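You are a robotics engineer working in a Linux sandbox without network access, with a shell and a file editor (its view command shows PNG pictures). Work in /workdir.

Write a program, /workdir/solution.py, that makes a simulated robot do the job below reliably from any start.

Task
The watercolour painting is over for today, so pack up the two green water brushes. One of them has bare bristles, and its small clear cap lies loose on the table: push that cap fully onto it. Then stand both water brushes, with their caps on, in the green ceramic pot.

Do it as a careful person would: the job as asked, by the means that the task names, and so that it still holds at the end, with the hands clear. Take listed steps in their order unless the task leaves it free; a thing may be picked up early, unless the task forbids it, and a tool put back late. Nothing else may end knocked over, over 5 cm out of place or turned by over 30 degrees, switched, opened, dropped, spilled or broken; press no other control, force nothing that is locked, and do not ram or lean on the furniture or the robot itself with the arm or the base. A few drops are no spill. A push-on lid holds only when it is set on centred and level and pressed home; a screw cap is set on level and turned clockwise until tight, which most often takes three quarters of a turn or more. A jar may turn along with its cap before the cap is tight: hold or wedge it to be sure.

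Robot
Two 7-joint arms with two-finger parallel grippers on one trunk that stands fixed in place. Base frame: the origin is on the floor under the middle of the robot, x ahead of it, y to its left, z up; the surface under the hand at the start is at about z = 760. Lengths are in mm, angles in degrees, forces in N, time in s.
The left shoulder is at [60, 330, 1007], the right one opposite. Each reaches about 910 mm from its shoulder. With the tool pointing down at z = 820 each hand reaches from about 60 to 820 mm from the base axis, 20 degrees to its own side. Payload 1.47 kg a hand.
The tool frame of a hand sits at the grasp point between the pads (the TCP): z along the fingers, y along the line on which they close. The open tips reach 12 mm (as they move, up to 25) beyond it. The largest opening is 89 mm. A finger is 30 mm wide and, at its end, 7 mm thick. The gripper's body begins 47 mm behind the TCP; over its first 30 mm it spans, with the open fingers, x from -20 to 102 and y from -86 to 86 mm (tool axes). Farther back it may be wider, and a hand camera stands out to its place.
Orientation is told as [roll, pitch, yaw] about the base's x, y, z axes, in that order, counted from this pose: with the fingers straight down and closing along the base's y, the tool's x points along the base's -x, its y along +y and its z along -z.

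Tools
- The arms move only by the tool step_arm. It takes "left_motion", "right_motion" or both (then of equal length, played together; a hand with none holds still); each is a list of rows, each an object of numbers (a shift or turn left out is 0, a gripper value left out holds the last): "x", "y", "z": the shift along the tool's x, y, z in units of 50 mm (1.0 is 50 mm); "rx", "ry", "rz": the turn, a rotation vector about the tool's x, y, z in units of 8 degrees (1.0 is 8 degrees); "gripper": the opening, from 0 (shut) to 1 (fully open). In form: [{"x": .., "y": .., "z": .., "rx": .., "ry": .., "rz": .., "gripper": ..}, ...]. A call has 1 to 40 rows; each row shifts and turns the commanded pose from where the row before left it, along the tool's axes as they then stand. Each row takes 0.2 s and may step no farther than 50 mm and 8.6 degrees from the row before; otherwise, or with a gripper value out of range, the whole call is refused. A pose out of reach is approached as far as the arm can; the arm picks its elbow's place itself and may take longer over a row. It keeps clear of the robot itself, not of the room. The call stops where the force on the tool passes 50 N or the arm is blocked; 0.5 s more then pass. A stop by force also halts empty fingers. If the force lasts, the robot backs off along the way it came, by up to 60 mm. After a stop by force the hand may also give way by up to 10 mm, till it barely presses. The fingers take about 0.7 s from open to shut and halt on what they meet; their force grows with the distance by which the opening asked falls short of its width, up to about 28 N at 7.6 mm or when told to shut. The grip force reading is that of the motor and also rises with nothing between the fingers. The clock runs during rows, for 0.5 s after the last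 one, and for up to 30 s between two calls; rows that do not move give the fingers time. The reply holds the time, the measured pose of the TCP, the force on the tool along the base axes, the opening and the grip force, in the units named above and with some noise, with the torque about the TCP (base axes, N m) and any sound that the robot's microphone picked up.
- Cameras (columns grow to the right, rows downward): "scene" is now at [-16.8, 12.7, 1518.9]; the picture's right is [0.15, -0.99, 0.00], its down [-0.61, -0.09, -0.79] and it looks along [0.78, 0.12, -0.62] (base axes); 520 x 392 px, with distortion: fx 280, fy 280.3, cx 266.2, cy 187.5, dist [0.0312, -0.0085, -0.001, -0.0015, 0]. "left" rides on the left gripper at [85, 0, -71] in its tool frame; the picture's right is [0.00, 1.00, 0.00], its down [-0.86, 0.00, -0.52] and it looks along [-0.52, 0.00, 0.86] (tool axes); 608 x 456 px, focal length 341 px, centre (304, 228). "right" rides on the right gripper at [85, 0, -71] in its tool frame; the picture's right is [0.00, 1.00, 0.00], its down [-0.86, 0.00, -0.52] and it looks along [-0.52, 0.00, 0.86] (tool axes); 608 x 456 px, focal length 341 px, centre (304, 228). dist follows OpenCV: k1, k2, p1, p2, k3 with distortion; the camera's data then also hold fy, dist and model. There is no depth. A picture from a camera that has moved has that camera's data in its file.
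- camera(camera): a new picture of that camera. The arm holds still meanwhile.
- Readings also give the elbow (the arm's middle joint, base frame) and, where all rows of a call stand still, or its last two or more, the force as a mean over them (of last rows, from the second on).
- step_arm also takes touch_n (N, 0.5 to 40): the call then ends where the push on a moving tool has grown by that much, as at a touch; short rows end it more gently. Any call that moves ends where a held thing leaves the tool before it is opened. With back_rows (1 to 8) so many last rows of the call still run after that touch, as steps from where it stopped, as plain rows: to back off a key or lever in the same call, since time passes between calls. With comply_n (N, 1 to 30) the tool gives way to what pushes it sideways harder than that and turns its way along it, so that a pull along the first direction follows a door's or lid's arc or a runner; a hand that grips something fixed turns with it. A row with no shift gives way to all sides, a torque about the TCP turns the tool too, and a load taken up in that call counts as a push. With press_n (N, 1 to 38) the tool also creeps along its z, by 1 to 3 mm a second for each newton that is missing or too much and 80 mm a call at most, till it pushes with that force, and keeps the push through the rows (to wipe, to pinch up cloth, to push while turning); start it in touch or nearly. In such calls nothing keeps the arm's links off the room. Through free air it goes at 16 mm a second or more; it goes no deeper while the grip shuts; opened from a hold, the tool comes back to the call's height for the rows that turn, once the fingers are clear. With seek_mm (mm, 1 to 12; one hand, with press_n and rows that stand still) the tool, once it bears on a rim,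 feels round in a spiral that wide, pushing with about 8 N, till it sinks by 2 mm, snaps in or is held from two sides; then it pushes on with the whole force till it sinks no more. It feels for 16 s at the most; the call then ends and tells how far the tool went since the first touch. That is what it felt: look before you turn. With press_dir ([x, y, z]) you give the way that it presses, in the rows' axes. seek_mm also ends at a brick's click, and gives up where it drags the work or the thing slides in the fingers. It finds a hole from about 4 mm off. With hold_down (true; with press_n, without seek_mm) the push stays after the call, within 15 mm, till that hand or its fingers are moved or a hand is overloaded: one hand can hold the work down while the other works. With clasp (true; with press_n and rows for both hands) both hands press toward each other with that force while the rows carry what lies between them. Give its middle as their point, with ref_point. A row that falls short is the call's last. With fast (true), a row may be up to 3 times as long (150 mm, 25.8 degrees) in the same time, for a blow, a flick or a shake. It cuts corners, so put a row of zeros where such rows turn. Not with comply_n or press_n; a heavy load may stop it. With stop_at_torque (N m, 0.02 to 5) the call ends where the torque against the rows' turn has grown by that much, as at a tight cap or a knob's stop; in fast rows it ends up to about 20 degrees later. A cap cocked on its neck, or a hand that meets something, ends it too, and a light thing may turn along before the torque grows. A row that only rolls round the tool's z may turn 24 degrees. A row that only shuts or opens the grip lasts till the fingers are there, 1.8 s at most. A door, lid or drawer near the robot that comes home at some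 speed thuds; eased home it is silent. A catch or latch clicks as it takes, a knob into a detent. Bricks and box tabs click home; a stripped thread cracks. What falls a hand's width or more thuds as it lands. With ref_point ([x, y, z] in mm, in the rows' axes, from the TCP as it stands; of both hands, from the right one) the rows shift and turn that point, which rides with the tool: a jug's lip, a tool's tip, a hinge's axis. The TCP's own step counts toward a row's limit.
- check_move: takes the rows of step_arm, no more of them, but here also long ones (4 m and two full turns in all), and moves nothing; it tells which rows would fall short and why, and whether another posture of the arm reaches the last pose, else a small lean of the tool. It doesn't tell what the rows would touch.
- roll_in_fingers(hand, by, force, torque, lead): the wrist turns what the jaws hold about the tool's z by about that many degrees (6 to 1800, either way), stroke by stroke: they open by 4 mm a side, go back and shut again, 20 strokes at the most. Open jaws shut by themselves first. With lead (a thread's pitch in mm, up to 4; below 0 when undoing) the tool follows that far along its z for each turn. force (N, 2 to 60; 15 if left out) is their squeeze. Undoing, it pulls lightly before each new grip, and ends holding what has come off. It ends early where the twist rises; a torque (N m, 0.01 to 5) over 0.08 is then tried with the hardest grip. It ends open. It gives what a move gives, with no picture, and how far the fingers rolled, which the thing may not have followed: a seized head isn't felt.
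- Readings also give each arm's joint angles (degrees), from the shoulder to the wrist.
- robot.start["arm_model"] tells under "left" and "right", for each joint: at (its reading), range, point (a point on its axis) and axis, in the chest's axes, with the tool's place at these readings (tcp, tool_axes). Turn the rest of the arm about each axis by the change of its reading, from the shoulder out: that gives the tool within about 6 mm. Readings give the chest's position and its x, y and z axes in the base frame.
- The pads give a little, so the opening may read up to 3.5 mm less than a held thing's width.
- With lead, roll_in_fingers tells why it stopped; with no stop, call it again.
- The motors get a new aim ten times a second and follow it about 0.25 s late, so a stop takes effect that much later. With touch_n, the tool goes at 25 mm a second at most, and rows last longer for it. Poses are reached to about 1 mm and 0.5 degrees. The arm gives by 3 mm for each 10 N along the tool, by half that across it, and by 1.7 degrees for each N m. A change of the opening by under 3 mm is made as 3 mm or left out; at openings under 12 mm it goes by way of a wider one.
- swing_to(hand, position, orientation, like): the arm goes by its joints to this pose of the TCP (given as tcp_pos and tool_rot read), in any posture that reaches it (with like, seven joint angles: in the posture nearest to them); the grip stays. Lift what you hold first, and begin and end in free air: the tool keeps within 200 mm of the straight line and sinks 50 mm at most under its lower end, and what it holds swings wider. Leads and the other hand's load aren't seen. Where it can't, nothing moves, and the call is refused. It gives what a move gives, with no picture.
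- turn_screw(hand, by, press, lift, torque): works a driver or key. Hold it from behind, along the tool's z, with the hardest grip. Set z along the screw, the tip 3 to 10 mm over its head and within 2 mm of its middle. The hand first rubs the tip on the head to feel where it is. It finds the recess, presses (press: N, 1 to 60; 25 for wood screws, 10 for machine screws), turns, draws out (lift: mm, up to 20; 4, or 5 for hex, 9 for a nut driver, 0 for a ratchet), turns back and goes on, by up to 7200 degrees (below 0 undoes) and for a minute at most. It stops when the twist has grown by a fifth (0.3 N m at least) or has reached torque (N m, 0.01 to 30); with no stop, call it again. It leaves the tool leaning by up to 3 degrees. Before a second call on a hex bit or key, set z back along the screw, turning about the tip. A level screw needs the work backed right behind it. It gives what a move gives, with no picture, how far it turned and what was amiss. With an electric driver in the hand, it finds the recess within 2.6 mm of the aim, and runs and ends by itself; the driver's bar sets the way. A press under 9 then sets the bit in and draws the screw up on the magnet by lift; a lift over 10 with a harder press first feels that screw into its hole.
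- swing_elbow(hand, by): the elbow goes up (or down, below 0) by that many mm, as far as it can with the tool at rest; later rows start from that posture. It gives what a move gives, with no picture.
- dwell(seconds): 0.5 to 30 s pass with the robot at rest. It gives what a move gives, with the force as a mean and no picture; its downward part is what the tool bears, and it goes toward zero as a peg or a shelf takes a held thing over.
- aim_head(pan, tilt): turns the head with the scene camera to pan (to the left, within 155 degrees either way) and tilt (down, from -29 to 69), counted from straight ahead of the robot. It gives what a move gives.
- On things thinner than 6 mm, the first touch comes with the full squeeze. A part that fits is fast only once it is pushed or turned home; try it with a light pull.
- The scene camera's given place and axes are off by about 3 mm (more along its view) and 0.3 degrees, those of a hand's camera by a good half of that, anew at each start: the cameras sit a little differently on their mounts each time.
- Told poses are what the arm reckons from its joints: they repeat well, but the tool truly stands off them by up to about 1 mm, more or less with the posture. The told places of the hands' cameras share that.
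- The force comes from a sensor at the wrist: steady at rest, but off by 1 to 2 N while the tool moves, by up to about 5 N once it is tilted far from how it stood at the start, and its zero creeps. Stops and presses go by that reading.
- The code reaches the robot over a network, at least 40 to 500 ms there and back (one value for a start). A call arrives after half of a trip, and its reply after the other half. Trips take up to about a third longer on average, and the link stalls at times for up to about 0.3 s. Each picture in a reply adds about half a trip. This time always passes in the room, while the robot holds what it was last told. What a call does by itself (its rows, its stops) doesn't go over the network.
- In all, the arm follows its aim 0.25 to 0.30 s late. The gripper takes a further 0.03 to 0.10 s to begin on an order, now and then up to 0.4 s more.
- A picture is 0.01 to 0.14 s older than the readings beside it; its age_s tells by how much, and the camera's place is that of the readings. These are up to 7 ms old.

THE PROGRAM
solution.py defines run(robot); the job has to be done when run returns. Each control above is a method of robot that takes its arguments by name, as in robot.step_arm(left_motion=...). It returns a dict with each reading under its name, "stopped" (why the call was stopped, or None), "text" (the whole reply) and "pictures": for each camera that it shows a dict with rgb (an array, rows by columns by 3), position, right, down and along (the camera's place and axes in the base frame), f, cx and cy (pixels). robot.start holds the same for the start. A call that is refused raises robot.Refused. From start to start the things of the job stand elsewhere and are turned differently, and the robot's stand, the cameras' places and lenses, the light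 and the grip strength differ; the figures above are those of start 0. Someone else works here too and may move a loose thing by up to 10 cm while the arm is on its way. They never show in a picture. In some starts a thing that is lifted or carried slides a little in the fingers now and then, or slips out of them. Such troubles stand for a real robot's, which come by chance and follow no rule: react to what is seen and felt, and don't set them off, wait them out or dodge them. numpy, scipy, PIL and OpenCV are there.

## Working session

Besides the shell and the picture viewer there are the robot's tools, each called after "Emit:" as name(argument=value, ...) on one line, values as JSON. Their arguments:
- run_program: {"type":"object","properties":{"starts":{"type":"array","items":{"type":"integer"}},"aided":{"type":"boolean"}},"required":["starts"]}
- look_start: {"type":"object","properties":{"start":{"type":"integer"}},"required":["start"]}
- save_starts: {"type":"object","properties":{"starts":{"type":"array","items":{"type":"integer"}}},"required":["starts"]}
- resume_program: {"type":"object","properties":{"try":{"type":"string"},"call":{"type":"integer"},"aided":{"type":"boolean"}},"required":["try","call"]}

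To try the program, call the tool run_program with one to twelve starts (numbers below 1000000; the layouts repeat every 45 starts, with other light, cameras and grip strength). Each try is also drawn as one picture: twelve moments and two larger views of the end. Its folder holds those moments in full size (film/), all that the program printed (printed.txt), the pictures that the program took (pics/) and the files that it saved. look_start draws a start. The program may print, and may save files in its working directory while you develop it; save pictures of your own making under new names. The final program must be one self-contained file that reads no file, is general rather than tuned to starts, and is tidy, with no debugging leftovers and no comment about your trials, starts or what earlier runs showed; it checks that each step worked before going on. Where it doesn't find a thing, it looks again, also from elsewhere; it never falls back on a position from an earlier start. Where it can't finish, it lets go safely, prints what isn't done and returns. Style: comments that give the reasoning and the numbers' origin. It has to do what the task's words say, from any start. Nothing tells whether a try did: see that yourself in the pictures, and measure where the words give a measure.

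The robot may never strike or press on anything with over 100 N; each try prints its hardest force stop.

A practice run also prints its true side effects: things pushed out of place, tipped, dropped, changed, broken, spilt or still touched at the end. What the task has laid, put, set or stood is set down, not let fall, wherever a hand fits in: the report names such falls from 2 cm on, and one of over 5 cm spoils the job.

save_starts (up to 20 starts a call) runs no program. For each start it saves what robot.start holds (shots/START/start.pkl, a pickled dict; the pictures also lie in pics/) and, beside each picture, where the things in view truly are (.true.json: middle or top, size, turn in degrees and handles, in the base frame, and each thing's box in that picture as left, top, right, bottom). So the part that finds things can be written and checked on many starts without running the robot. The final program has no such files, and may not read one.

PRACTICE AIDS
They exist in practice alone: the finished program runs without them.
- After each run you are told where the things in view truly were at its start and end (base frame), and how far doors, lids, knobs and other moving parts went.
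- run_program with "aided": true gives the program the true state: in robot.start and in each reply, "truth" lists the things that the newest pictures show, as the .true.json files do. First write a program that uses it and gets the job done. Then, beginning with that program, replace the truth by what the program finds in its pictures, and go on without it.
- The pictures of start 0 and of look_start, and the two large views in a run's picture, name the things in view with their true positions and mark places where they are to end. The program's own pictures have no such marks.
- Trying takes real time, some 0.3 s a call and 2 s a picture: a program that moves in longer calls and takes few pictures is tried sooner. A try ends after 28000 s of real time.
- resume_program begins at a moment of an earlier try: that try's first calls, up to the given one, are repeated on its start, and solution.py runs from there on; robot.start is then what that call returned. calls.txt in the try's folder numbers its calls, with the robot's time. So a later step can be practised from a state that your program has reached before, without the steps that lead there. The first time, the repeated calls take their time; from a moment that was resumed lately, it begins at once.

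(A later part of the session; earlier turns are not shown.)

```bash
cd /workdir; cat src/40_hands.py src/45_scene.py
```

```text
# -------------------------------------------------------------------- hands

PAD_HALF, PAD_THICK, PAD_TIP = 15.0, 7.0, 25.0  # half width; thickness; reach of nearly shut tips
WIDE_OPEN = 89.0


def hand_boxes(opening):
    """One half of a gripper as boxes (x, x, y, y, z, z) in the tool frame; the pad comes first."""
    w = opening / 2
    return np.array([(-PAD_HALF, PAD_HALF, w, w + PAD_THICK, -13, PAD_TIP),
                     (-8, 8, w, w + 13, -17, 18),  # the pad's backing
                     (-8, 8, w, w + 38, -32, -13), (-8, 8, 0, 66 + w / 2, -60, -30),  # links
                     (-20, 30, 0, 52, -160, -47), (-55, -20, 0, 15, -120, -80),  # body
                     (30, 80, 0, 10, -125, -85), (76, 104, 0, 15, -97, -63),  # camera on its stalk
                     (-45, 45, 0, 45, -330, -120)]).reshape(-1, 3, 2)  # wrist


def box_corners(boxes):
    corners = np.array([corner for box in boxes for corner in itertools.product(*box)])
    return np.vstack([corners, corners * [1, -1, 1]])


def clearance(pose, opening, points, limit=60.0):
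    """Least distance from the gripper to the points, up to the limit."""
    local = pose.to_tool(points)
    local[:, 1] = np.abs(local[:, 1])
    local = local[np.all((local > np.array([-55, 0, -330]) - limit) & (local < np.array([104, 90, 25]) + limit), 1)]
    low, high = np.moveaxis(hand_boxes(opening), -1, 0)
    gaps = np.maximum(np.maximum(low - local[:, None], local[:, None] - high), 0)
    return float(np.sqrt((gaps ** 2).sum(-1).min(initial=limit ** 2)))


def lowest(pose, opening):
    return float(pose.to_base(box_corners(hand_boxes(opening)))[:, 2].min())


def between(a, b, step=45.0):
    """Poses on the straight way from a to b, within the limits of a row (50 mm, 8.6 degrees)."""
    twist = rotation_vector(a.R.T @ b.R)
    count = max(1, int(np.ceil(max(np.linalg.norm(b.p - a.p) / step, np.linalg.norm(twist) / 8))))
    return [Pose(a.p + k * (b.p - a.p), a.R @ Rotation.from_rotvec(k * twist, degrees=True).as_matrix())
            for k in np.arange(1, count + 1) / count]


def through(poses, step=45.0):
    return [pose for a, b in zip(poses, poses[1:]) for pose in between(a, b, step)]


def rows_along(poses):
    """The rows of step_arm that lead from the first of the poses through the others."""
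    return [dict(zip(("x", "y", "z", "rx", "ry", "rz"),
                     map(float, np.r_[a.to_tool(b.p) / 50, rotation_vector(a.R.T @ b.R) / 8])))
            for a, b in zip(poses, poses[1:])]


def viewpoint(point, direction, slant, distance):
    """Tool pose whose camera sees the point from that direction, slant degrees off the vertical.

    The line of sight lies 18 degrees off the tool's z, which puts the point
    in the middle of the part of the picture that the fingers leave free.
    """
    side = heading(direction)
    R = turn(np.cross(side, Z), 18 - slant) @ axes(side, -Z)
    return Pose(point - R @ (EYE + distance * turn(Y, -18) @ Z), R)


class Rig:
    """The robot with its latest readings."""

    def __init__(self, robot):
        self.robot = robot
        self.state = dict(robot.start)
        self.arms = {hand: Arm(robot.start, hand) for hand in HANDS}
        self.mounts = {hand: np.zeros(3) for hand in HANDS}

    def call(self, tool, **arguments):
        try:
            reply = getattr(self.robot, tool)(**arguments)
        except self.robot.Refused as refusal:
            raise Trouble(f"{tool} was refused: {refusal}") from None
        self.state.update(reply)
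        return reply

    def read(self, hand, name):
        return np.array(self.state[f"{hand}_{name}"], float)

    def pose(self, hand):
        R = Rotation.from_euler("xyz", self.read(hand, "tool_rot"), degrees=True).as_matrix()
        return Pose(self.read(hand, "tcp_pos"), R @ TOOL_DOWN)

    def width(self, hand):
        return float(self.read(hand, "gripper_width"))

    def mean_force(self, hand):
        self.call("dwell", seconds=0.5)
        return self.read(hand, "wrist_force")

    def look(self, hand):
        return View(self.call("camera", camera=hand)["pictures"][hand], self.mounts[hand])

    def grip(self, hand, opening):
        self.call("step_arm", **{hand + "_motion": [{"gripper": opening / WIDE_OPEN}]})
        return self.width(hand)

    def move(self, hand, *goals, step=45.0, **options):
        """Straight through the goals; tells why it was stopped, if it was."""
        now = self.pose(hand)
        # A last row that stands still lets the arm settle before it is read.
        rows = rows_along([now] + through([now, *goals], step)) + [{}]
        for first in range(0, len(rows), 40):
            stopped = self.call("step_arm", **{hand + "_motion": rows[first:first + 40]}, **options)["stopped"]
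            if stopped:
                return stopped
        return None

    def is_at(self, hand, goal, within):
        """Within so many millimetres, and as many degrees."""
        now = self.pose(hand)
        return max(np.linalg.norm(now.p - goal.p), np.linalg.norm(rotation_vector(now.R.T @ goal.R))) < within

    def settle(self, hand, *goals, within=0.8):
        """Go through the goals, and make good what the arm falls short of the last."""
        for way in (goals, goals[-1:], goals[-1:]):
            stopped = self.move(hand, *way)
            if stopped:
                raise Trouble(f"the {hand} arm was stopped: {stopped}")
            if self.is_at(hand, goals[-1], within):
                return
        if not self.is_at(hand, goals[-1], 3 * within):
            raise Trouble(f"the {hand} arm did not get where it should")

    def swing(self, hand, goal, joints):
        angles = Rotation.from_matrix(goal.R @ TOOL_DOWN).as_euler("xyz", degrees=True)
        self.call("swing_to", hand=hand, position=goal.p.tolist(), orientation=angles.tolist(), like=joints.tolist())


# -------------------------------------------------------------------- scene

def thinned(points, step):
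    return np.unique(np.round(points / step), axis=0) * step


class Scene:
    """What has been seen on the table."""

    def __init__(self):
        self.clutter = np.zeros((0, 3))  # points on things that are not the job's
        self.felt = np.zeros((0, 3))  # points where a finger met something unseen
        self.not_caps = np.zeros((0, 3))  # places that looked a little like the cap, but not from close by
        self.wood = np.zeros((0, 3))  # points of bare table
        self.pot = None  # the middle of its rim
        self.lying = []
        self.standing = []

    def absorb(self, pair, closely):
        """Take in two pictures from side by side."""
        points = relief(*pair)
        level = np.abs(points[:, 2] - TABLE) < 5
        red, _, blue = pair[0].colours(points[::4, None])[:, 0].T
        self.wood = thinned(np.vstack([self.wood, points[::4][level[::4] & (red > 1.08 * blue)]]), 10)
        # Under 7 mm a height can't be told from noise. What is seen from above
        # is taken to be solid down to the table.
        columns = np.vstack([thinned(points, 3) - down * Z for down in range(0, 200, 18)])
        self.clutter = thinned(np.vstack([self.clutter, columns[columns[:, 2] > TABLE + 7]]), 3)

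        pot, score = max(map(find_pot, pair), key=lambda found: found[1])
        if score > 0.6:
            self.pot = pot
        found = sorted(((*brush, view) for view in pair for brush in find_brushes(view)), key=lambda f: f[1])
        for rod, _, view in found:
            self.note_brush(rod, view, closely)
        self.forget_own()

    def note_brush(self, rod, view, closely):
        """A brush replaces the one known at its place, or else the one that was seen longest ago."""
        at_rim = view.onto_level(view.project(rod.at(50)), POT_RIM)
        if self.pot is not None and np.linalg.norm(at_rim - self.pot) < POT_OUTER:
            return  # it is seen through the pot's mouth
        same = [b for b in self.brushes() if b.rod.distance(rod.at([20, 80]), BRUSH_LENGTH).max() < 12]
        whole = view.shows(rod.at([0, 125])).all()
        if same and (not whole or same[0].seen_closely and not closely):
            return
        kind = CAPPED if wears_cap(view, rod) else BARE
        self.lying = [t for t in self.lying if t not in same] + [Thing(kind, rod, closely and whole)]
        if len(self.brushes()) + len(self.standing) > 2:
            self.lying.remove(self.brushes()[0])

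    def note_cap(self, pair, least):
        """The likeliest cap in two close pictures becomes the known one; a doubtful place gets one chance."""
        for rod, score in sorted(find_caps(pair, [b.rod for b in self.brushes()]), key=lambda found: -found[1]):
            if score > SURE_CAP or score > least and rod.distance(self.not_caps, CAP_LENGTH).min(initial=99) > 15:
                self.lying = self.brushes() + [Thing(CAP, rod, True)]
                self.forget_own()
                return

    def forget_own(self):
        """The job's own things are known by their shapes, and leave no clutter behind when they go."""
        keep = np.ones(len(self.clutter), bool)
        flat = self.clutter * [1, 1, 0]
        for thing in self.lying:
            shadow = Rod(thing.rod.start * [1, 1, 0], thing.rod.way * [1, 1, 0])
            keep &= shadow.distance(flat, thing.kind.length + 6) > 15
        if self.pot is not None:
            keep &= np.linalg.norm(flat - self.pot * [1, 1, 0], axis=1) > POT_OUTER + 25
        self.clutter = self.clutter[keep]

    def near_edge(self):
        """The x at which the table begins; the few points before it are mismatches."""
        return float(np.percentile(self.wood[:, 0], 2))

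    def brushes(self):
        return [thing for thing in self.lying if thing.kind is not CAP]

    def cap(self):
        return next((thing for thing in self.lying if thing.kind is CAP), None)

    def bare_brush(self):
        return next((thing for thing in self.lying if thing.kind is BARE), None)

    def points(self, near, reach, but=None):
        """All obstacles within that reach of a place."""
        parts = [self.clutter, self.felt] + [t.surface() for t in self.lying + self.standing if t is not but]
        if self.pot is not None:
            rim = np.vstack([r * heading(np.arange(0, 360, 8.0)) for r in (POT_INNER, POT_OUTER)])
            parts += [self.pot + rim - down * Z for down in range(0, 100, 10)]
        points = np.vstack(parts)
        return points[np.linalg.norm((points - near)[:, :2], axis=1) < reach]


def room(pose, opening, load, points):
    """Least distance from a gripper and what it holds to the points and to the table."""
    gaps = [clearance(pose, opening, points), lowest(pose, opening) - TABLE]
    if load:
        rod = load.rod.in_base(pose)
        gaps += [rod.distance(points, load.kind.length).min(initial=99) - 8,
                 rod.at([0, load.kind.length])[:, 2].min() - 8 - TABLE]
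    return min(gaps)


def first_reachable(arm, options, other=None, tries=150):
    """Of (cost, poses, ...) options the one with the least cost and strain together, or None."""
    best, least = None, np.inf
    for option in sorted(options, key=lambda option: option[0])[:tries]:
        if option[0] >= least:
            break
        strain = arm.posture(option[1], other)[0]
        if strain < 3 and option[0] + strain < least:
            best, least = option, option[0] + strain
    return best
```

```bash
cd /workdir; cat src/50_job.py
```

```text
# ---------------------------------------------------------------------- job

HIGH, CLOSE = 420, 270  # heights of the camera over the table: for the overview, and to tell clear plastic

Grasp = namedtuple("Grasp", "cost poses opening proper hand")


def cap_in_fingers(s):
    """A cap that lies square in the fingers, 8 mm in from their tips, with the pads' middle at s."""
    return Thing(CAP, Rod(np.array([s, 0, PAD_TIP - 8]), -X))


@dataclass
class Line:
    """The common axis of brush and cap while they are pushed together."""
    brush_hand: str
    cap_hand: str
    way: np.ndarray
    poses: dict  # a pose on the line for each hand
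    unloaded: np.ndarray  # what the cap's hand reads when nothing pushes on it
    snapped: bool = False


class Job:
    def __init__(self, robot):
        self.rig = Rig(robot)
        self.scene = Scene()
        self.held = {hand: None for hand in HANDS}
        self.last_seen = {}  # where a thing went missing, by kind: the search begins there
        self.surveyed = False
        self.cap_in_doubt = False  # it has been slipped on, but not been found to hold

    # -- getting about

    def obstacles(self, hand, near, reach=400, but=None):
        """Points of all that this hand must keep clear of: the scene, the other hand and its load."""
        other, load = self.rig.pose(OTHER[hand]), self.held[OTHER[hand]]
        boxes = np.linspace(*np.moveaxis(hand_boxes(self.rig.width(OTHER[hand])), -1, 0), 4, axis=-1)
        own = [box_corners(boxes)] + ([load.surface()] if load else [])
        return np.vstack([self.scene.points(near, reach, but), other.to_base(np.vstack(own))])

    def travel(self, hand, goal, *later, beside=False):
        """Take a hand to the goal, in a posture that suits the later poses too.

        The other hand first makes way, unless the two are to work beside each other.
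        """
        rig, arm = self.rig, self.rig.arms[hand]
        joints = arm.posture([goal, *later])[1]
        if joints is None:
            raise Trouble(f"the {hand} arm can't reach {goal.p.round()}")
        now = rig.pose(hand)
        if not beside:
            level = (goal.p - now.p) * [1, 1, 0]
            straight, length = Rod(now.p * [1, 1, 0], unit(level + 1e-6 * X)), np.linalg.norm(level)
            # Each gripper, with its camera and wrist, reaches about 150 mm round its grasp point.
            self.make_way(OTHER[hand], lambda pose: straight.distance(pose.p * [1, 1, 0], length) > 310)
        for way in itertools.islice(self.ways(hand, goal, joints), 4):
            if "fall short" not in rig.call("check_move", **{hand + "_motion": rows_along([now, *way, goal])})["text"]:
                break
        else:
            # A swing by the joints goes wide and may sink 50 mm, so it is made well above everything.
            way, up, over = [], *(pose.shifted(max(0, 1060 - pose.p[2]) * Z) for pose in (now, goal))
            rig.move(hand, arm.drawn_in(up, rig.read(hand, "joint angles")) or up)
            over = arm.drawn_in(over, joints) or goal
            rig.swing(hand, over, arm.solve(over, joints))
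        rig.settle(hand, *way, goal, within=2.5)

    def ways(self, hand, goal, joints):
        """Clear ways to the goal, each as its raised start, its middle and its raised end.

        The lowest come first, so that what slips from the fingers does not fall far.
        """
        rig, arm = self.rig, self.rig.arms[hand]
        now = rig.pose(hand)
        points = self.obstacles(hand, (now.p + goal.p) / 2, np.linalg.norm(goal.p - now.p) / 2 + 330)
        # The wrist can't turn on for ever: going by the tool's axes halfway
        # between the two postures takes it the way round that its joints allow.
        postures = np.linspace(rig.read(hand, "joint angles"), joints, 3)
        halfway = arm.forward(postures[1])[0].R

        def gap(pose):
            return room(pose, rig.width(hand), self.held[hand], points)

        def clear(poses, least=24):  # the arm lags behind its aim, and so cuts corners
            return all(gap(pose) > least for pose in poses)

        @functools.cache
        def raised(is_goal, height):
            end = goal if is_goal else now
            pose = arm.drawn_in(end.shifted((height - end.p[2]) * Z), postures[2 * is_goal])
            # Right at an end there may be little room; rising from it must not leave much less.
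            return pose and clear([pose]) and clear(between(end, pose, 25), min(gap(end), 12) - 4) and pose

        heights = itertools.product(*(np.arange(end.p[2], max(end.p[2] + 1, 1180), 35) for end in (now, goal)))
        for first, last in sorted(heights, key=lambda pair: sum(pair) + max(pair)):
            up, over = raised(False, first), raised(True, last)
            middle = up and over and arm.drawn_in(Pose((up.p + over.p) / 2, halfway), postures[1])
            if middle and clear(through([up, middle, over], 25)):
                yield up, middle, over

    def make_way(self, hand, clear):
        """An empty hand parks; a laden one goes no farther than it must, and stays low and over the table."""
        now, load = self.rig.pose(hand), self.held[hand]
        if clear(now):
            return
        options = []
        if load:
            points = self.scene.points(now.p, 900)
            for ahead, aside, up in itertools.product((0, -80, -160, 80), range(40, 601, 40), (0, 50, 100)):
                pose = now.shifted([ahead, aside * SIDE[hand], up])
                if (clear(pose) and pose.p[0] > self.scene.near_edge() + 120
                        and room(pose, self.rig.width(hand), load, points) > 25):
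                    options.append(((abs(ahead) + aside + 2 * up) / 100, [pose]))
        best = first_reachable(self.rig.arms[hand], options)
        if best:
            self.travel(hand, *best[1], beside=True)
        else:
            self.park(hand)

    def park(self, hand):
        """Out to its own side, where the other arm never comes."""
        waiting = Pose(np.array([450, 560 * SIDE[hand], 990.0]), axes(X, -Z))
        if np.linalg.norm(self.rig.pose(hand).p - waiting.p) > 40:
            self.travel(hand, waiting, beside=True)

    @staticmethod
    def hand_for(point):
        return "left" if point[1] > 0 else "right"

    # -- looking

    def pair_over(self, point, height):
        """Two pictures straight down on a place, 90 mm apart across the grain of the table."""
        free = [hand for hand in HANDS if not self.held[hand]]
        hand = self.hand_for(point) if len(free) == 2 else free[0]
        place = np.r_[point[:2], TABLE]
        points, options = self.scene.points(place, 400), []
        # Far out, the camera keeps nearer to the robot and looks ahead; over tall things it keeps higher.
        for slant, higher in itertools.product((0, -12, -24, 12), (0, 50, 100)):
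            poses = [viewpoint(place + aside * Y, 0, slant, height + higher) for aside in (45, -45)]
            if min(room(pose, WIDE_OPEN, None, points) for pose in poses) > 25:
                options.append((abs(slant) / 5 + higher / 10, poses))
        poses = first_reachable(self.rig.arms[hand], options)
        if poses is None:
            return None
        if self.rig.width(hand) < WIDE_OPEN - 3:
            self.travel(hand, poses[1][0])
            self.rig.grip(hand, WIDE_OPEN)
        views = []
        for pose in sorted(poses[1], key=lambda pose: np.linalg.norm(pose.p - self.rig.pose(hand).p)):
            self.travel(hand, pose)
            views.append(self.rig.look(hand))
        return views

    @staticmethod
    def stations(first, height):
        """Places from which to see all the table within reach, nearest to the first one first."""
        steps = np.mgrid[-4:5, -4:5, 0:1].reshape(3, -1).T * [0.52 * height, 1.08 * height, 0]
        places = first + steps[np.argsort(np.linalg.norm(steps, axis=1), kind="stable")]
        return [first] + [p for p in places[1:] if 300 < p[0] < 860 and abs(p[1]) < 560]

    def survey(self):
        """Map the table from high up; the same pictures show how the cameras are mounted."""
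        for hand in HANDS:
            pairs = [self.pair_over(np.array([x, 230 * SIDE[hand]]), HIGH) for x in (370, 580, 790)]
            views = [view for pair in filter(None, pairs) for view in pair]
            self.rig.mounts[hand] = mount_error(views)
            for view in views:
                view.eye = view.tool.to_base(EYE + self.rig.mounts[hand])
            for pair in filter(None, pairs):
                self.scene.absorb(pair, closely=False)
        self.surveyed = True

    def inspect(self, point, height=CLOSE, least=SURE_CAP):
        """Look at a place again; from close by, for the cap as well if it may be lying about."""
        pair = self.pair_over(point, height)
        if pair:
            self.scene.absorb(pair, closely=height == CLOSE)
            if height == CLOSE and self.scene.bare_brush():
                self.scene.note_cap(pair, least)

    def search(self, what, found, height):
        """Go over the table up to three times, each time from other places and less choosily."""
        first = self.last_seen.get(what, np.array([580, 0, TABLE]))
        for aside, least in ((0, SURE_CAP), (1, 0.7), (-1, 0.5)):
            for place in self.stations(first + aside * height * np.array([-0.17, 0.36, 0]), height):
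                self.inspect(place, height, least)
                if found():
                    return
        raise Missing(f"the {what} is nowhere to be seen")

    def lose(self, thing, place):
        self.last_seen["cap" if thing.kind is CAP else "brush"] = place
        if thing in self.scene.lying:
            self.scene.lying.remove(thing)

    def not_there(self, thing):
        place = thing.middle()
        if thing.kind is CAP:
            self.scene.not_caps = np.vstack([self.scene.not_caps, place])
        self.lose(thing, place)
        return Trouble(f"the {thing.kind.name} is not at {place[:2].round()}")

    # -- taking and laying down

    def plan_grasp(self, hand, thing):
        """The working grip if there is room and reach for it, else any that lets the thing be moved, or None."""
        kind, rod = thing.kind, thing.rod
        points = self.scene.points(thing.middle(), 260, but=thing)
        core = rod.at(np.arange(2, kind.length - 1))
        options = []
        for s, facing, lean, roll in itertools.product(kind.holds, (1, -1), range(-40, 41, 8), range(-14, 15, 7)):
            x = unit(rod.way * [1, 1, 0]) * facing
            R = turn(x, roll) @ turn(np.cross(x, Z), lean) @ axes(x, -Z)
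            opening = 2 * kind.radius(s) + 7
            # The fingers pass the rod until their lowest corner meets the table.
            corner = (box_corners(hand_boxes(opening)[:1]) @ R.T)[:, 2].min()
            pose = Pose(rod.at(s) - (TABLE - corner - rod.at(s)[2]) / -R[2, 2] * R[:, 2], R)
            # A leaning pad has only a corner down: the rod must cross it there, well in from the edges.
            across, _, depth = pose.to_tool(core).T
            if not np.any((np.abs(across) < PAD_HALF - 3) & (depth < PAD_TIP - 4)):
                continue
            proper = (s == kind.holds[0] and facing == kind.facing
                      and abs(lean) <= kind.lean and abs(roll) <= kind.roll)
            poses = [pose.shifted(-70 * R[:, 2]), pose]
            # Sight and aim together err by up to 2.5 mm; more room than that is only a comfort.
            gap = min(clearance(p, opening, points, 12) for p in between(*poses, 35))
            eye = poses[0].to_base(EYE)
            hidden = Rod(eye, unit(rod.at(s) - eye)).distance(points, 140).min(initial=99) < 8
            cost = (abs(lean) / 16 + abs(roll) / 10 + abs(s - kind.holds[0]) / kind.length * 2 + 3 * (not proper)
                    + (12 - gap) / 5 + 3 * max(0, 3 - gap) + 5 * hidden)
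            options.append(Grasp(cost, poses, opening, proper, hand))
        return first_reachable(self.rig.arms[hand], options)

    def sight(self, hand, thing):
        """Make sure, from right above, that a thing still lies there, and just where."""
        kind = thing.kind
        thing.rod, score = fit_lying(kind.likeness, [self.rig.look(hand)], thing.rod, kind.length / 3, 7, 0.18)
        if score < kind.least:
            raise self.not_there(thing)

    def take(self, thing, grasp):
        rig, hand = self.rig, grasp.hand
        self.travel(hand, *grasp.poses)
        rig.grip(hand, grasp.opening)
        for back in (30, 16):
            # The grasp follows the thing as closer pictures place it better.
            held = thing.rod.in_tool(grasp.poses[1])
            self.sight(hand, thing)
            goal = pose_for(held, thing.rod, grasp.poses[1].R[:, 2])
            grasp.poses[1] = goal
            rig.settle(hand, goal.shifted(-back * goal.R[:, 2]))
        early = self.feel_down(hand, goal, goal.R[:, 2])
        if early > 4:
            # Something unseen is under a finger: remember it, so that the next grasp differs.
            tips = rig.pose(hand).to_base([(0, side * (grasp.opening / 2 + 7), PAD_TIP) for side in (1, -1)])
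            self.scene.felt = np.vstack([self.scene.felt, tips])
            rig.move(hand, goal.shifted(-50 * goal.R[:, 2]))
            self.lose(thing, thing.middle())
            raise Trouble(f"a finger met something {early:.0f} mm above the table")
        rig.move(hand, rig.pose(hand).shifted(0.6 * Z))
        rig.grip(hand, 0)
        if abs(rig.width(hand) - 2 * thing.kind.radius(-held.start @ held.way)) > 4:
            rig.grip(hand, grasp.opening)
            rig.move(hand, goal.shifted(-50 * goal.R[:, 2]))
            raise self.not_there(thing)
        self.scene.lying.remove(thing)
        self.held[hand] = Thing(thing.kind, thing.rod.in_tool(rig.pose(hand)))
        rig.settle(hand, rig.pose(hand).shifted(45 * Z), within=2.5)
        self.check_hold(hand)

    def feel_down(self, hand, goal, way):
        """Creep on until a touch, at most 6 mm past the goal; tells how far before the goal that came."""
        for _ in range(2):  # the force is noisy on the move, so an early touch must come twice
            self.rig.move(hand, goal.shifted(6 * way), step=5, touch_n=3)
            early = (goal.p - self.rig.pose(hand).p) @ way
            if early < 2:
                break
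        return early

    def check_hold(self, hand, *other_views):
        """See how a thing now lies in the fingers, for it may have slid; gives the hand's picture."""
        thing = self.held[hand]
        if self.rig.width(hand) < 5:
            raise Trouble(f"the {thing.kind.name} has slipped out")
        view = self.rig.look(hand)
        views = [v.within(view.tool) for v in (view, *other_views)]
        if thing.kind is CAP:
            rod, score = fit_rod(ring_likeness, views, thing.rod, 0, (14 * X, 2 * Y), (0.25 * Z,))
        else:
            pivot = -thing.rod.start @ thing.rod.way
            rod, score = fit_rod(brush_likeness, views, thing.rod, pivot,
                                 (16 * thing.rod.way, 1.5 * Y, 6 * Z), (0.04 * Y, 0.25 * Z), first=6000)
            # One camera hardly tells depth and pitch, so they stay as known unless that is clearly the worse fit.
            slid, slid_score = fit_rod(brush_likeness, views[:1], thing.rod, pivot, (16 * thing.rod.way, Y), (0.03 * Y,))
            if not other_views and slid_score > score - 0.12:
                rod = slid
        if score < (0.4 if thing.kind is CAP else 0.3):
            raise Trouble(f"the {thing.kind.name} can't be made out in the fingers")
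        thing.rod = rod
        return view

    def lay_down(self, hand, taker):
        """Lay what a hand holds on the nearest bare wood where the taker's working grip has ample room."""
        rig, thing = self.rig, self.held[hand]
        kind, now = thing.kind, rig.pose(hand)
        points, wood = self.scene.points(now.p, 900), cKDTree(self.scene.wood[:, :2])
        nearest = max(370, int(self.scene.near_edge()) + 130)  # a cap that slips rolls up to 70 mm
        options = []
        for x, y, swing in itertools.product(range(nearest, 701, 30), range(30, 421, 30), (0, 45, 90, 135)):
            # With its camera on the inner or far side the hand is nearest to its next pose.
            camera_side = heading((swing - 90) * SIDE[taker])
            grip = np.array([x, y * SIDE[taker], TABLE])
            way = camera_side * kind.facing
            rod = kind.lying(grip - kind.holds[0] * way, bearing(way))
            if wood.query(rod.at(np.linspace(-25, kind.length + 25, 9))[:, :2])[0].max() > 15:
                continue
            if rod.distance(points, kind.length).min(initial=99) < 35:
                continue
            poses = [pose_for(thing.rod, rod, -Z), Pose(grip + PAD_TIP * Z, axes(camera_side, -Z))]
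            near = points[np.linalg.norm(points - grip, axis=1) < 250]
            if min(clearance(pose, 30, near, 25) for pose in poses) < 25:
                continue
            turned = np.linalg.norm(rotation_vector(now.R.T @ poses[0].R))
            options.append((np.linalg.norm(grip - now.p) / 80 + turned / 120, [poses[0].shifted(40 * Z), poses[0]], rod))
        best = first_reachable(rig.arms[hand], options)
        if best is None:
            raise Trouble(f"there is no room to lay the {kind.name} down")
        _, (above, goal), rod = best
        self.travel(hand, above, goal)
        self.feel_down(hand, goal.shifted(-4 * Z), -Z)
        self.let_go(hand)
        self.scene.lying.append(Thing(kind, rod))
        rig.move(hand, rig.pose(hand).shifted(60 * Z))

    def let_go(self, hand):
        self.held[hand] = None
        self.rig.grip(hand, self.rig.width(hand) + 10)

    def tip_over(self, cap):
        """A cap that has landed on end is nudged over with the flat of the shut fingers, toward open table."""
        hand, foot = self.hand_for(cap.middle()), np.r_[cap.middle()[:2], TABLE]
        points = self.scene.points(foot, 250, but=cap)
        options = []
        for way, facing in itertools.product(heading(np.arange(0, 360, 30.0)), (1, -1)):
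            # The tips meet it 24 mm up, well above its middle.
            poses = [Pose(foot + ahead * way + (PAD_TIP + up) * Z, axes(facing * np.cross(Z, way), -Z))
                     for ahead, up in ((-32, 70), (-32, 24), (6, 24))]
            gap = min(Rod(foot, way).distance(points, 70).min(initial=40), *(clearance(p, 0, points) for p in poses))
            options.append(((40 - gap) / 8 + 1 - way[0], poses))
        best = first_reachable(self.rig.arms[hand], options)
        self.lose(cap, foot)
        if best is None:
            raise Trouble("the cap stands on end and out of reach")
        self.travel(hand, *best[1])
        self.rig.grip(hand, 0)
        self.rig.move(hand, *best[1][1:], step=8, touch_n=5)
        self.rig.move(hand, self.rig.pose(hand).shifted(60 * Z))

    def take_properly(self, work):
        """Take each (hand, thing) in its working grip, if there is room and reach for that.

        If not, one thing is only moved to a better place, and the answer is False.
        """
        grasps = [self.plan_grasp(hand, thing) for hand, thing in work]
        for (hand, thing), grasp in zip(work, grasps):
            if not (grasp and grasp.proper):
                grasp = grasp or self.plan_grasp(OTHER[hand], thing)
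                if grasp is None:
                    self.lose(thing, thing.middle())
                    raise Trouble(f"neither hand finds a way to take the {thing.kind.name}")
                self.take(thing, grasp)
                self.lay_down(grasp.hand, hand)
                return False
        for (_, thing), grasp in zip(work, grasps):
            self.take(thing, grasp)
        return True
```

```bash
cd /workdir; cat src/60_cap.py src/70_pot.py
```

```text
    # -- putting the cap on

    def cap_pose(self, cap_hand, holder, gap, back=0.0):
        """Pose of the cap's hand with the mouth that far from its seat, or drawn back from there.

        The hands stand a quarter turn apart round the brush, so that
        each camera sees the sideways error to which the other is blind.
        """
        brush = self.held[OTHER[cap_hand]].rod.in_base(holder)
        pointing = -SIDE[cap_hand] * holder.R[:, 1]
        return pose_for(self.held[cap_hand].rod, Rod(brush.at(SEAT + gap) - back * pointing, brush.way), pointing)

    def showing_pose(self, cap_hand, holder, back=0.0):
        """Pose of the cap's hand that shows the mouth to the other hand's camera, beside the bristles."""
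        shown = Rod(np.array([60, (28 + back) * SIDE[cap_hand], 42]), turn(Y, -60) @ X)
        return pose_for(self.held[cap_hand].rod, shown.in_base(holder), -SIDE[cap_hand] * holder.R[:, 1])

    def plan_meeting(self, brush_hand, cap_hand):
        """Pose of the brush's hand for the capping: where what slips falls only a little, and onto the table."""
        # With the brush aslant, neither wrist has to bring its camera round to the robot's
        # side; with its hand leaning to its own side, the arms stay apart.
        way = heading(135 * SIDE[cap_hand])
        pointing = turn(way, -20 * SIDE[cap_hand]) @ -Z
        options = []
        for seat in itertools.product((400, 450, 500, 550), range(-160, 161, 80), (880, 920, 970, 1020)):
            seat = np.array(seat, float)
            holder = pose_for(self.held[brush_hand].rod, Rod(seat - SEAT * way, way), pointing)
            poses = [self.showing_pose(cap_hand, holder, 60), self.cap_pose(cap_hand, holder, 45, 28),
                     self.cap_pose(cap_hand, holder, 0)]
            points = self.scene.points(seat, 400)
            work = [(brush_hand, holder)] + [(cap_hand, pose) for pose in poses]
            if all(room(pose, 30, self.held[hand], points) > 30 for hand, pose in work):
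                over_pot = max(0, 150 - np.linalg.norm((seat - self.scene.pot)[:2]))
                over_edge = max(0, self.scene.near_edge() + 200 - seat[0])
                cost = (seat[2] - TABLE) / 60 + (over_pot + over_edge) / 30 + np.linalg.norm(seat[:2] - [520, 0]) / 300
                options.append((cost + self.rig.arms[brush_hand].posture([holder])[0], poses, holder))
        best = first_reachable(self.rig.arms[cap_hand], options)
        if best is None:
            raise Trouble("there is no room to bring the hands together")
        return best[2]

    def measure_cap(self, brush_hand, cap_hand):
        """Its own camera gives the line of sight to the mouth; the other, how deep it sits in the fingers."""
        rig, cap = self.rig, self.held[cap_hand]
        self.check_hold(cap_hand)
        view = self.check_hold(brush_hand).within(rig.pose(cap_hand))
        across = unit(np.cross(Z, view.eye - cap.rod.start))
        seen, score = fit_rod(ring_likeness, [view], cap.rod, 0, (9 * Z, 7 * across))
        if score < 0.45:
            raise Trouble("the cap's mouth can't be made out")
        sight = cap.rod.start - EYE - rig.mounts[cap_hand]
        cap.rod = Rod(cap.rod.start + sight * (seen.start[2] - cap.rod.start[2]) / sight[2], cap.rod.way)

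    def check_grips(self, brush_hand, cap_hand):
        """Both must still lie so that the pads bear the push and keep out of the way."""
        cap, brush = self.held[cap_hand].rod, self.held[brush_hand].rod
        if not (PAD_HALF - 3.5 < cap.start[0] < PAD_HALF + 7 and cap.start[2] < PAD_TIP - 2.5 and abs(cap.way[2]) < 0.25):
            raise Trouble("the cap has shifted in the fingers")
        middle = -brush.start @ brush.way
        if not (50 < middle < 80 and brush.at(middle)[2] < PAD_TIP - 2 and abs(brush.way[2]) < 0.3):
            raise Trouble("the brush has shifted in the fingers")

    def measure_brush(self, brush_hand, cap_hand):
        """From the cap's camera, which sees bristles and mouth in one picture, and from the side."""
        cap, brush = self.held[cap_hand], self.held[brush_hand]
        view = self.rig.look(cap_hand)
        cap.rod, ring = fit_rod(ring_likeness, [view.within(view.tool)], cap.rod, 0, (3 * X, 2 * Y))
        brush.rod, score = fit_rod(brush_likeness, [view.within(self.rig.pose(brush_hand))], brush.rod, SEAT,
                                   (5 * X, 8 * Z), (0.1 * Z,), first=4000)
        if min(ring, score) < 0.25:
            raise Trouble("the brush can't be made out before the cap")

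    def gap(self, brush_hand, cap_hand):
        brush, cap = (self.held[hand].rod.in_base(self.rig.pose(hand)) for hand in (brush_hand, cap_hand))
        return float((cap.start - brush.at(SEAT)) @ brush.way)

    def line_up(self, brush_hand, cap_hand):
        """The line of the brush as it is now held; nothing may be touching the cap's hand."""
        holder = self.rig.pose(brush_hand)
        poses = {brush_hand: holder, cap_hand: self.cap_pose(cap_hand, holder, 0)}
        way = self.held[brush_hand].rod.in_base(holder).way
        return Line(brush_hand, cap_hand, way, poses, self.rig.mean_force(cap_hand))

    def thread(self, brush_hand, cap_hand):
        """Line the two up and slip the cap over the bristles; tells whether it got as far as its seat."""
        rig = self.rig
        clear = BRUSH_LENGTH - SEAT + 9
        rig.settle(cap_hand, self.showing_pose(cap_hand, rig.pose(brush_hand)))
        self.measure_cap(brush_hand, cap_hand)
        self.check_grips(brush_hand, cap_hand)
        holder = rig.pose(brush_hand)
        rig.settle(cap_hand, self.cap_pose(cap_hand, holder, clear + 6, 28), self.cap_pose(cap_hand, holder, clear))
        self.measure_brush(brush_hand, cap_hand)
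        holder = rig.pose(brush_hand)
        rig.settle(cap_hand, self.cap_pose(cap_hand, holder, clear - 4), within=0.5)
        line = self.line_up(brush_hand, cap_hand)
        # The rim catches on the bristles about 27 mm before the seat, on the nib
        # at 9 to 13 and on the spigot at 6 or 7; only a touch later than that is the seat.
        for _ in range(2):
            rig.move(cap_hand, self.cap_pose(cap_hand, holder, -4), step=4, touch_n=3.5)
            if self.gap(brush_hand, cap_hand) < 4.5:
                self.press(line, 7)  # enough to keep it there when the fingers open
                self.press(line, 0)
                return True
        self.draw_apart(brush_hand, cap_hand)
        return False

    def draw_apart(self, brush_hand, cap_hand):
        holder, clear = self.rig.pose(brush_hand), BRUSH_LENGTH - SEAT + 15
        self.rig.move(cap_hand, self.cap_pose(cap_hand, holder, clear), self.cap_pose(cap_hand, holder, clear, 30), step=20)

    def press(self, line, wanted):
        """Push the hands together along the line (or pull) until the force is as wanted or something gives.

        A wrist gives about 0.4 mm and 0.13 degrees for each newton, which would cock the cap;
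        so the force goes up some 3 N at a time, and each step puts both hands back in line.
        Tells the force that was borne at the end.
        """
        rig = self.rig

        def force():
            return float((rig.read(line.cap_hand, "wrist_force") - line.unloaded) @ line.way)

        def span():
            return (rig.pose(line.cap_hand).p - rig.pose(line.brush_hand).p) @ line.way

        unloading = wanted == 0
        least, most = span() - 20, span() + 3
        for _ in range(32):
            if abs(wanted - force()) < 0.6 or not (unloading or least < span() < most):
                break
            if force() > 8:  # in firm touch: the snap takes 2 mm, and more is a slide in the fingers
                least = max(least, span() - 3.5)
            step = np.clip(0.45 * (wanted - force()), -3.5, 1.6)
            motions = {}
            for hand, sign in ((line.cap_hand, -1), (line.brush_hand, 1)):
                now, start = rig.pose(hand), line.poses[hand]
                goal = start.shifted(line.way * ((now.p - start.p) @ line.way + sign * step))
                motions[hand + "_motion"] = rows_along([now, goal]) + [{}]
            reply = rig.call("step_arm", **motions)
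            if not unloading and (reply["stopped"] or reply.get("heard")):
                line.snapped = "snap" in str(reply.get("heard"))
                break
        return force()

    def regrip(self, brush_hand, cap_hand, s):
        """Open the cap's hand, take it along the brush till the pads' middle is at s, and shut it; gives the line."""
        rig = self.rig
        rig.grip(cap_hand, 32)  # wide enough to pass the end of a cocked cap
        self.check_hold(brush_hand, rig.look(cap_hand))  # a push may have moved the brush in the fingers
        self.held[cap_hand] = cap_in_fingers(s - SEAT)
        goal = self.cap_pose(cap_hand, rig.pose(brush_hand), 0)
        abreast = goal.shifted(goal.to_tool(rig.pose(cap_hand).p)[0] * goal.R[:, 0])
        rig.settle(cap_hand, abreast, goal)
        line = self.line_up(brush_hand, cap_hand)
        rig.grip(cap_hand, 0)
        return line

    def push_home(self, brush_hand, cap_hand):
        """Seat the cap; tells whether it went home and then bears a light pull."""
        for last_try in (False, False, True):
            # A push fit takes up to about 35 N, which is also where the cap slides through the pads.
            # The edge of the shut fingers on its end can't slide, and lets the cap line itself up.
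            line = self.regrip(brush_hand, cap_hand, SEAT + CAP_LENGTH + PAD_HALF + 7)
            firm = self.press(line, 44) > 37 or line.snapped  # the robot stops itself at 50 N
            self.press(line, 0)
            # A loose cap may jam and bear the pull too, so that test alone is only the last resort.
            if firm or last_try:
                # The pads keep clear of the collar; a seated cap bears 5 N at least.
                line = self.regrip(brush_hand, cap_hand, SEAT + PAD_HALF + 4)
                if self.rig.width(cap_hand) < 5:
                    raise Trouble("the cap has come off")
                holds = self.press(line, -3.6) < -2.8
                self.press(line, 0 if holds else 5)
                if holds:
                    return True
        return False

    def withdraw(self, hand):
        """Let go of what the other hand holds too, and back away from it."""
        self.let_go(hand)
        now = self.rig.pose(hand)
        self.rig.move(hand, now.shifted(-70 * now.R[:, 2]))

    def put_cap_on(self, brush_hand, cap_hand):
        """Ends with the capped brush in the cap's hand. If that hand comes empty, the cap is on and is only pressed."""
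        rig = self.rig
        is_on = self.held[cap_hand] is None
        if is_on:  # the moves are planned as for a cap in the working grip
            self.held[cap_hand] = cap_in_fingers(CAP.holds[0])
        holder = self.plan_meeting(brush_hand, cap_hand)
        self.travel(brush_hand, holder)
        self.travel(cap_hand, self.showing_pose(cap_hand, holder, 60), self.cap_pose(cap_hand, holder, 45, 28),
                    self.cap_pose(cap_hand, holder, 0), beside=True)
        if is_on:
            rig.settle(cap_hand, self.cap_pose(cap_hand, holder, 45, 28))
        elif not any(self.thread(brush_hand, cap_hand) for _ in range(3)):
            raise Trouble("the cap does not go over the bristles")
        self.cap_in_doubt = True
        try:
            holds = self.push_home(brush_hand, cap_hand)
            if holds:
                # A cap that was on already may be the other brush's own, so then the doubt stays.
                self.cap_in_doubt = is_on
                self.regrip(brush_hand, cap_hand, CAPPED.holds[0])
        except Trouble:
            self.withdraw(cap_hand)
            raise
        if not holds:
            self.draw_apart(brush_hand, cap_hand)
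            raise Trouble("the cap does not hold")
        cap = self.held[cap_hand].rod
        self.held[cap_hand] = Thing(CAPPED, Rod(cap.at(-SEAT), cap.way))
        self.withdraw(brush_hand)


    # -- standing a brush in the pot

    def plan_standing(self, hand):
        """Poses over the pot, in it and drawn back, and the brush as it then stands.

        It goes in tail first and leaning, so that it has only a few millimetres
        to tip onto the rim, and so that the hand stays above the rim.
        """
        pot, held = self.scene.pot, self.held[hand]
        points = self.scene.points(pot, 330)
        in_the_way = cKDTree(np.vstack([self.scene.felt] + [other.surface() for other in self.scene.standing]))
        options = []
        for direction, lean, aside, turned in itertools.product(
                range(0, 360, 15), (20, 12), (0, 12, -12, 20, -20), (0, 40, -40)):
            toward, pointing = heading(direction), heading(direction + turned)
            way = turn(np.cross(Z, toward), lean) @ Z
            # At the rim, 26 mm from the middle leaves the collar 4 mm of air.
            at_rim = pot + aside * np.cross(Z, toward) + np.sqrt(26 ** 2 - aside ** 2) * toward
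            rod = Rod(at_rim - way * (POT_RIM - POT_FLOOR) / way[2], way)
            pose = pose_for(held.rod, rod, pointing)
            poses = [pose.shifted(115 * Z), pose, pose.shifted(-45 * pose.R[:, 2])]
            gap = min(clearance(p, 24, points, 18) for p in poses[1:])
            swept = rod.at(np.arange(0, 150, 8.0)) + np.arange(0, 150, 8.0)[:, None, None] * Z
            gap = min(gap, in_the_way.query(swept)[0].min() - 6.5)
            # A hand that comes from its own side leaves the other side to the hand that watches.
            cost = ((18 - gap) / 6 + max(0, 5 - gap) + abs(aside) / 40 + abs(turned) / 120 + (20 - lean) / 20
                    + 1.5 * (1 + pointing[1] * SIDE[hand]))
            options.append((cost, poses, rod))
        best = first_reachable(self.rig.arms[hand], options)
        if best is None:
            raise Trouble(f"the {hand} hand finds no way into the pot")
        return best[1:]

    def stand(self, hand):
        rig, scene, watcher = self.rig, self.scene, OTHER[hand]
        poses, rod = self.plan_standing(hand)
        self.travel(hand, *poses)
        # The hand over the pot sees neither the pot nor the brush's pitch; the other one sees both from aside.
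        post = first_reachable(rig.arms[watcher], [
            (abs(abs(turned) - 60) / 40, [viewpoint(scene.pot + 30 * Z, bearing(poses[0].R[:, 2]) + turned, 50, 340)])
            for turned in range(-90, 91, 30)], rig.arms[hand].skeleton(rig.read(hand, "joint angles")))
        views = []
        if post:
            self.travel(watcher, *post[1], beside=True)
            views = [rig.look(watcher)]
            pot, score = find_pot(views[0], scene.pot)
            if score < 0.45 or np.linalg.norm(pot - scene.pot) > 6:
                self.last_seen["pot"], scene.pot = scene.pot, None
                return  # it has been moved: the next step looks for it
        self.check_hold(hand, *views)
        goal = pose_for(self.held[hand].rod, rod, poses[1].R[:, 2])
        rig.settle(hand, goal.shifted(115 * Z), within=1.5)
        early = self.feel_down(hand, goal, -Z)
        if early > 10:
            scene.felt = np.vstack([scene.felt, rod.start + early * Z])
            rig.move(hand, goal.shifted(115 * Z), step=20)
            raise Trouble(f"the brush met something {early:.0f} mm above the pot's floor")
        self.let_go(hand)
        scene.standing.append(Thing(CAPPED, rod))
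        now = rig.pose(hand)
        rig.move(hand, now.shifted(-45 * now.R[:, 2]), now.shifted(100 * Z - 45 * now.R[:, 2]), step=15)
        self.last_seen["brush"] = scene.pot
        self.look_into_pot(380)

    def look_into_pot(self, height):
        """What stands in the pot is known from looking, not from having put it there."""
        scene = self.scene
        pair = self.pair_over(scene.pot, height)
        if pair is None:
            raise Trouble("the pot can't be looked into")
        pot, score = max((find_pot(view, scene.pot) for view in pair), key=lambda found: found[1])
        if score < 0.45:
            self.last_seen["pot"], scene.pot = scene.pot, None
            return
        scene.pot = pot
        # One of the two cameras may see a leaning brush end-on, and so not its ring.
        scene.standing = [Thing(CAPPED if any(wears_cap(view, rod) for view in pair) else BARE, rod)
                          for rod in find_standing(pair, pot)]

    # -- the whole job

    def step(self):
        """Do whatever comes next, going by what is known now."""
        scene = self.scene
        holder = next((hand for hand in HANDS if self.held[hand]), None)
        unsure = next((thing for thing in scene.lying if not thing.seen_closely), None)
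        bare, cap = scene.bare_brush(), scene.cap()

        def both_known():
            return len(scene.brushes()) + len(scene.standing) >= 2

        if not self.surveyed:
            self.survey()
        elif scene.pot is None:
            self.search("pot", lambda: scene.pot is not None, HIGH)
            self.look_into_pot(380)
        elif holder:
            self.stand(holder)
        elif not both_known():
            self.look_into_pot(340)  # a brush that slipped may have landed in it
            if scene.pot is not None and not both_known():
                self.search("brush", both_known, 380)
        elif unsure:
            self.inspect(unsure.middle())
            if unsure in scene.lying:
                self.lose(unsure, unsure.middle())
        elif bare and not cap:
            self.search("cap", lambda: scene.cap() or not scene.bare_brush(), CLOSE)
        elif bare and abs(cap.rod.way[2]) > 0.5:
            self.tip_over(cap)
        elif bare:
            cap_hand = "left" if cap.middle()[1] > bare.middle()[1] else "right"
            if self.take_properly([(OTHER[cap_hand], bare), (cap_hand, cap)]):
                self.put_cap_on(OTHER[cap_hand], cap_hand)
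        elif self.cap_in_doubt:
            # Nothing tells the two brushes apart any more, so each has its cap pressed before it goes in.
            brush = scene.brushes()[0]
            brush.kind, hand = BARE, self.hand_for(brush.middle())
            if self.take_properly([(hand, brush)]):
                self.put_cap_on(hand, OTHER[hand])
        else:
            brush = scene.brushes()[0]
            self.take_properly([(self.hand_for(brush.middle() + scene.pot), brush)])

    def empty_hands(self):
        """Note what has slipped out, and lay down the rest, so that the next step starts afresh."""
        for hand in HANDS:
            thing = self.held[hand]
            if thing and self.rig.grip(hand, 0) < 5:
                self.held[hand] = None
                self.lose(thing, thing.rod.in_base(self.rig.pose(hand)).at(thing.kind.length / 2))
        for hand in HANDS:
            if self.held[hand]:
                self.lay_down(hand, hand)

    def work(self):
        troubled = False
        for _ in range(60):  # the job takes about ten steps if all goes well
            try:
                if troubled:
                    self.empty_hands()
                troubled = False
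                self.step()
            except Trouble as trouble:
                print(f"Trying again: {trouble}.")
                troubled = True
            if not troubled and self.scene.pot is not None and len(self.scene.standing) == 2:
                return
        raise Missing("too many steps went wrong")

    def clear_hands(self):
        """Whatever has happened, end with the hands empty and out of the way."""
        with contextlib.suppress(Trouble):
            self.empty_hands()
        for hand in HANDS:
            with contextlib.suppress(Trouble):
                if self.held[hand]:  # no better place was found: set it down right here
                    now = self.rig.pose(hand)
                    self.feel_down(hand, now.shifted((TABLE - now.p[2]) * Z), -Z)
                    self.withdraw(hand)
                self.park(hand)


def run(robot):
    job = Job(robot)
    try:
        job.work()
    except Missing as reason:
        print(f"Giving up: {reason}.")
    finally:
        job.clear_hands()
    scene = job.scene
    if job.cap_in_doubt and len(scene.standing) < 2 or any(t.kind is BARE for t in scene.lying + scene.standing):
        print("Not done: the cap is not known to be fully on its brush.")
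    if len(scene.standing) < 2:
        print(f"Not done: only {len(scene.standing)} of the 2 water brushes are known to stand in the pot.")
```

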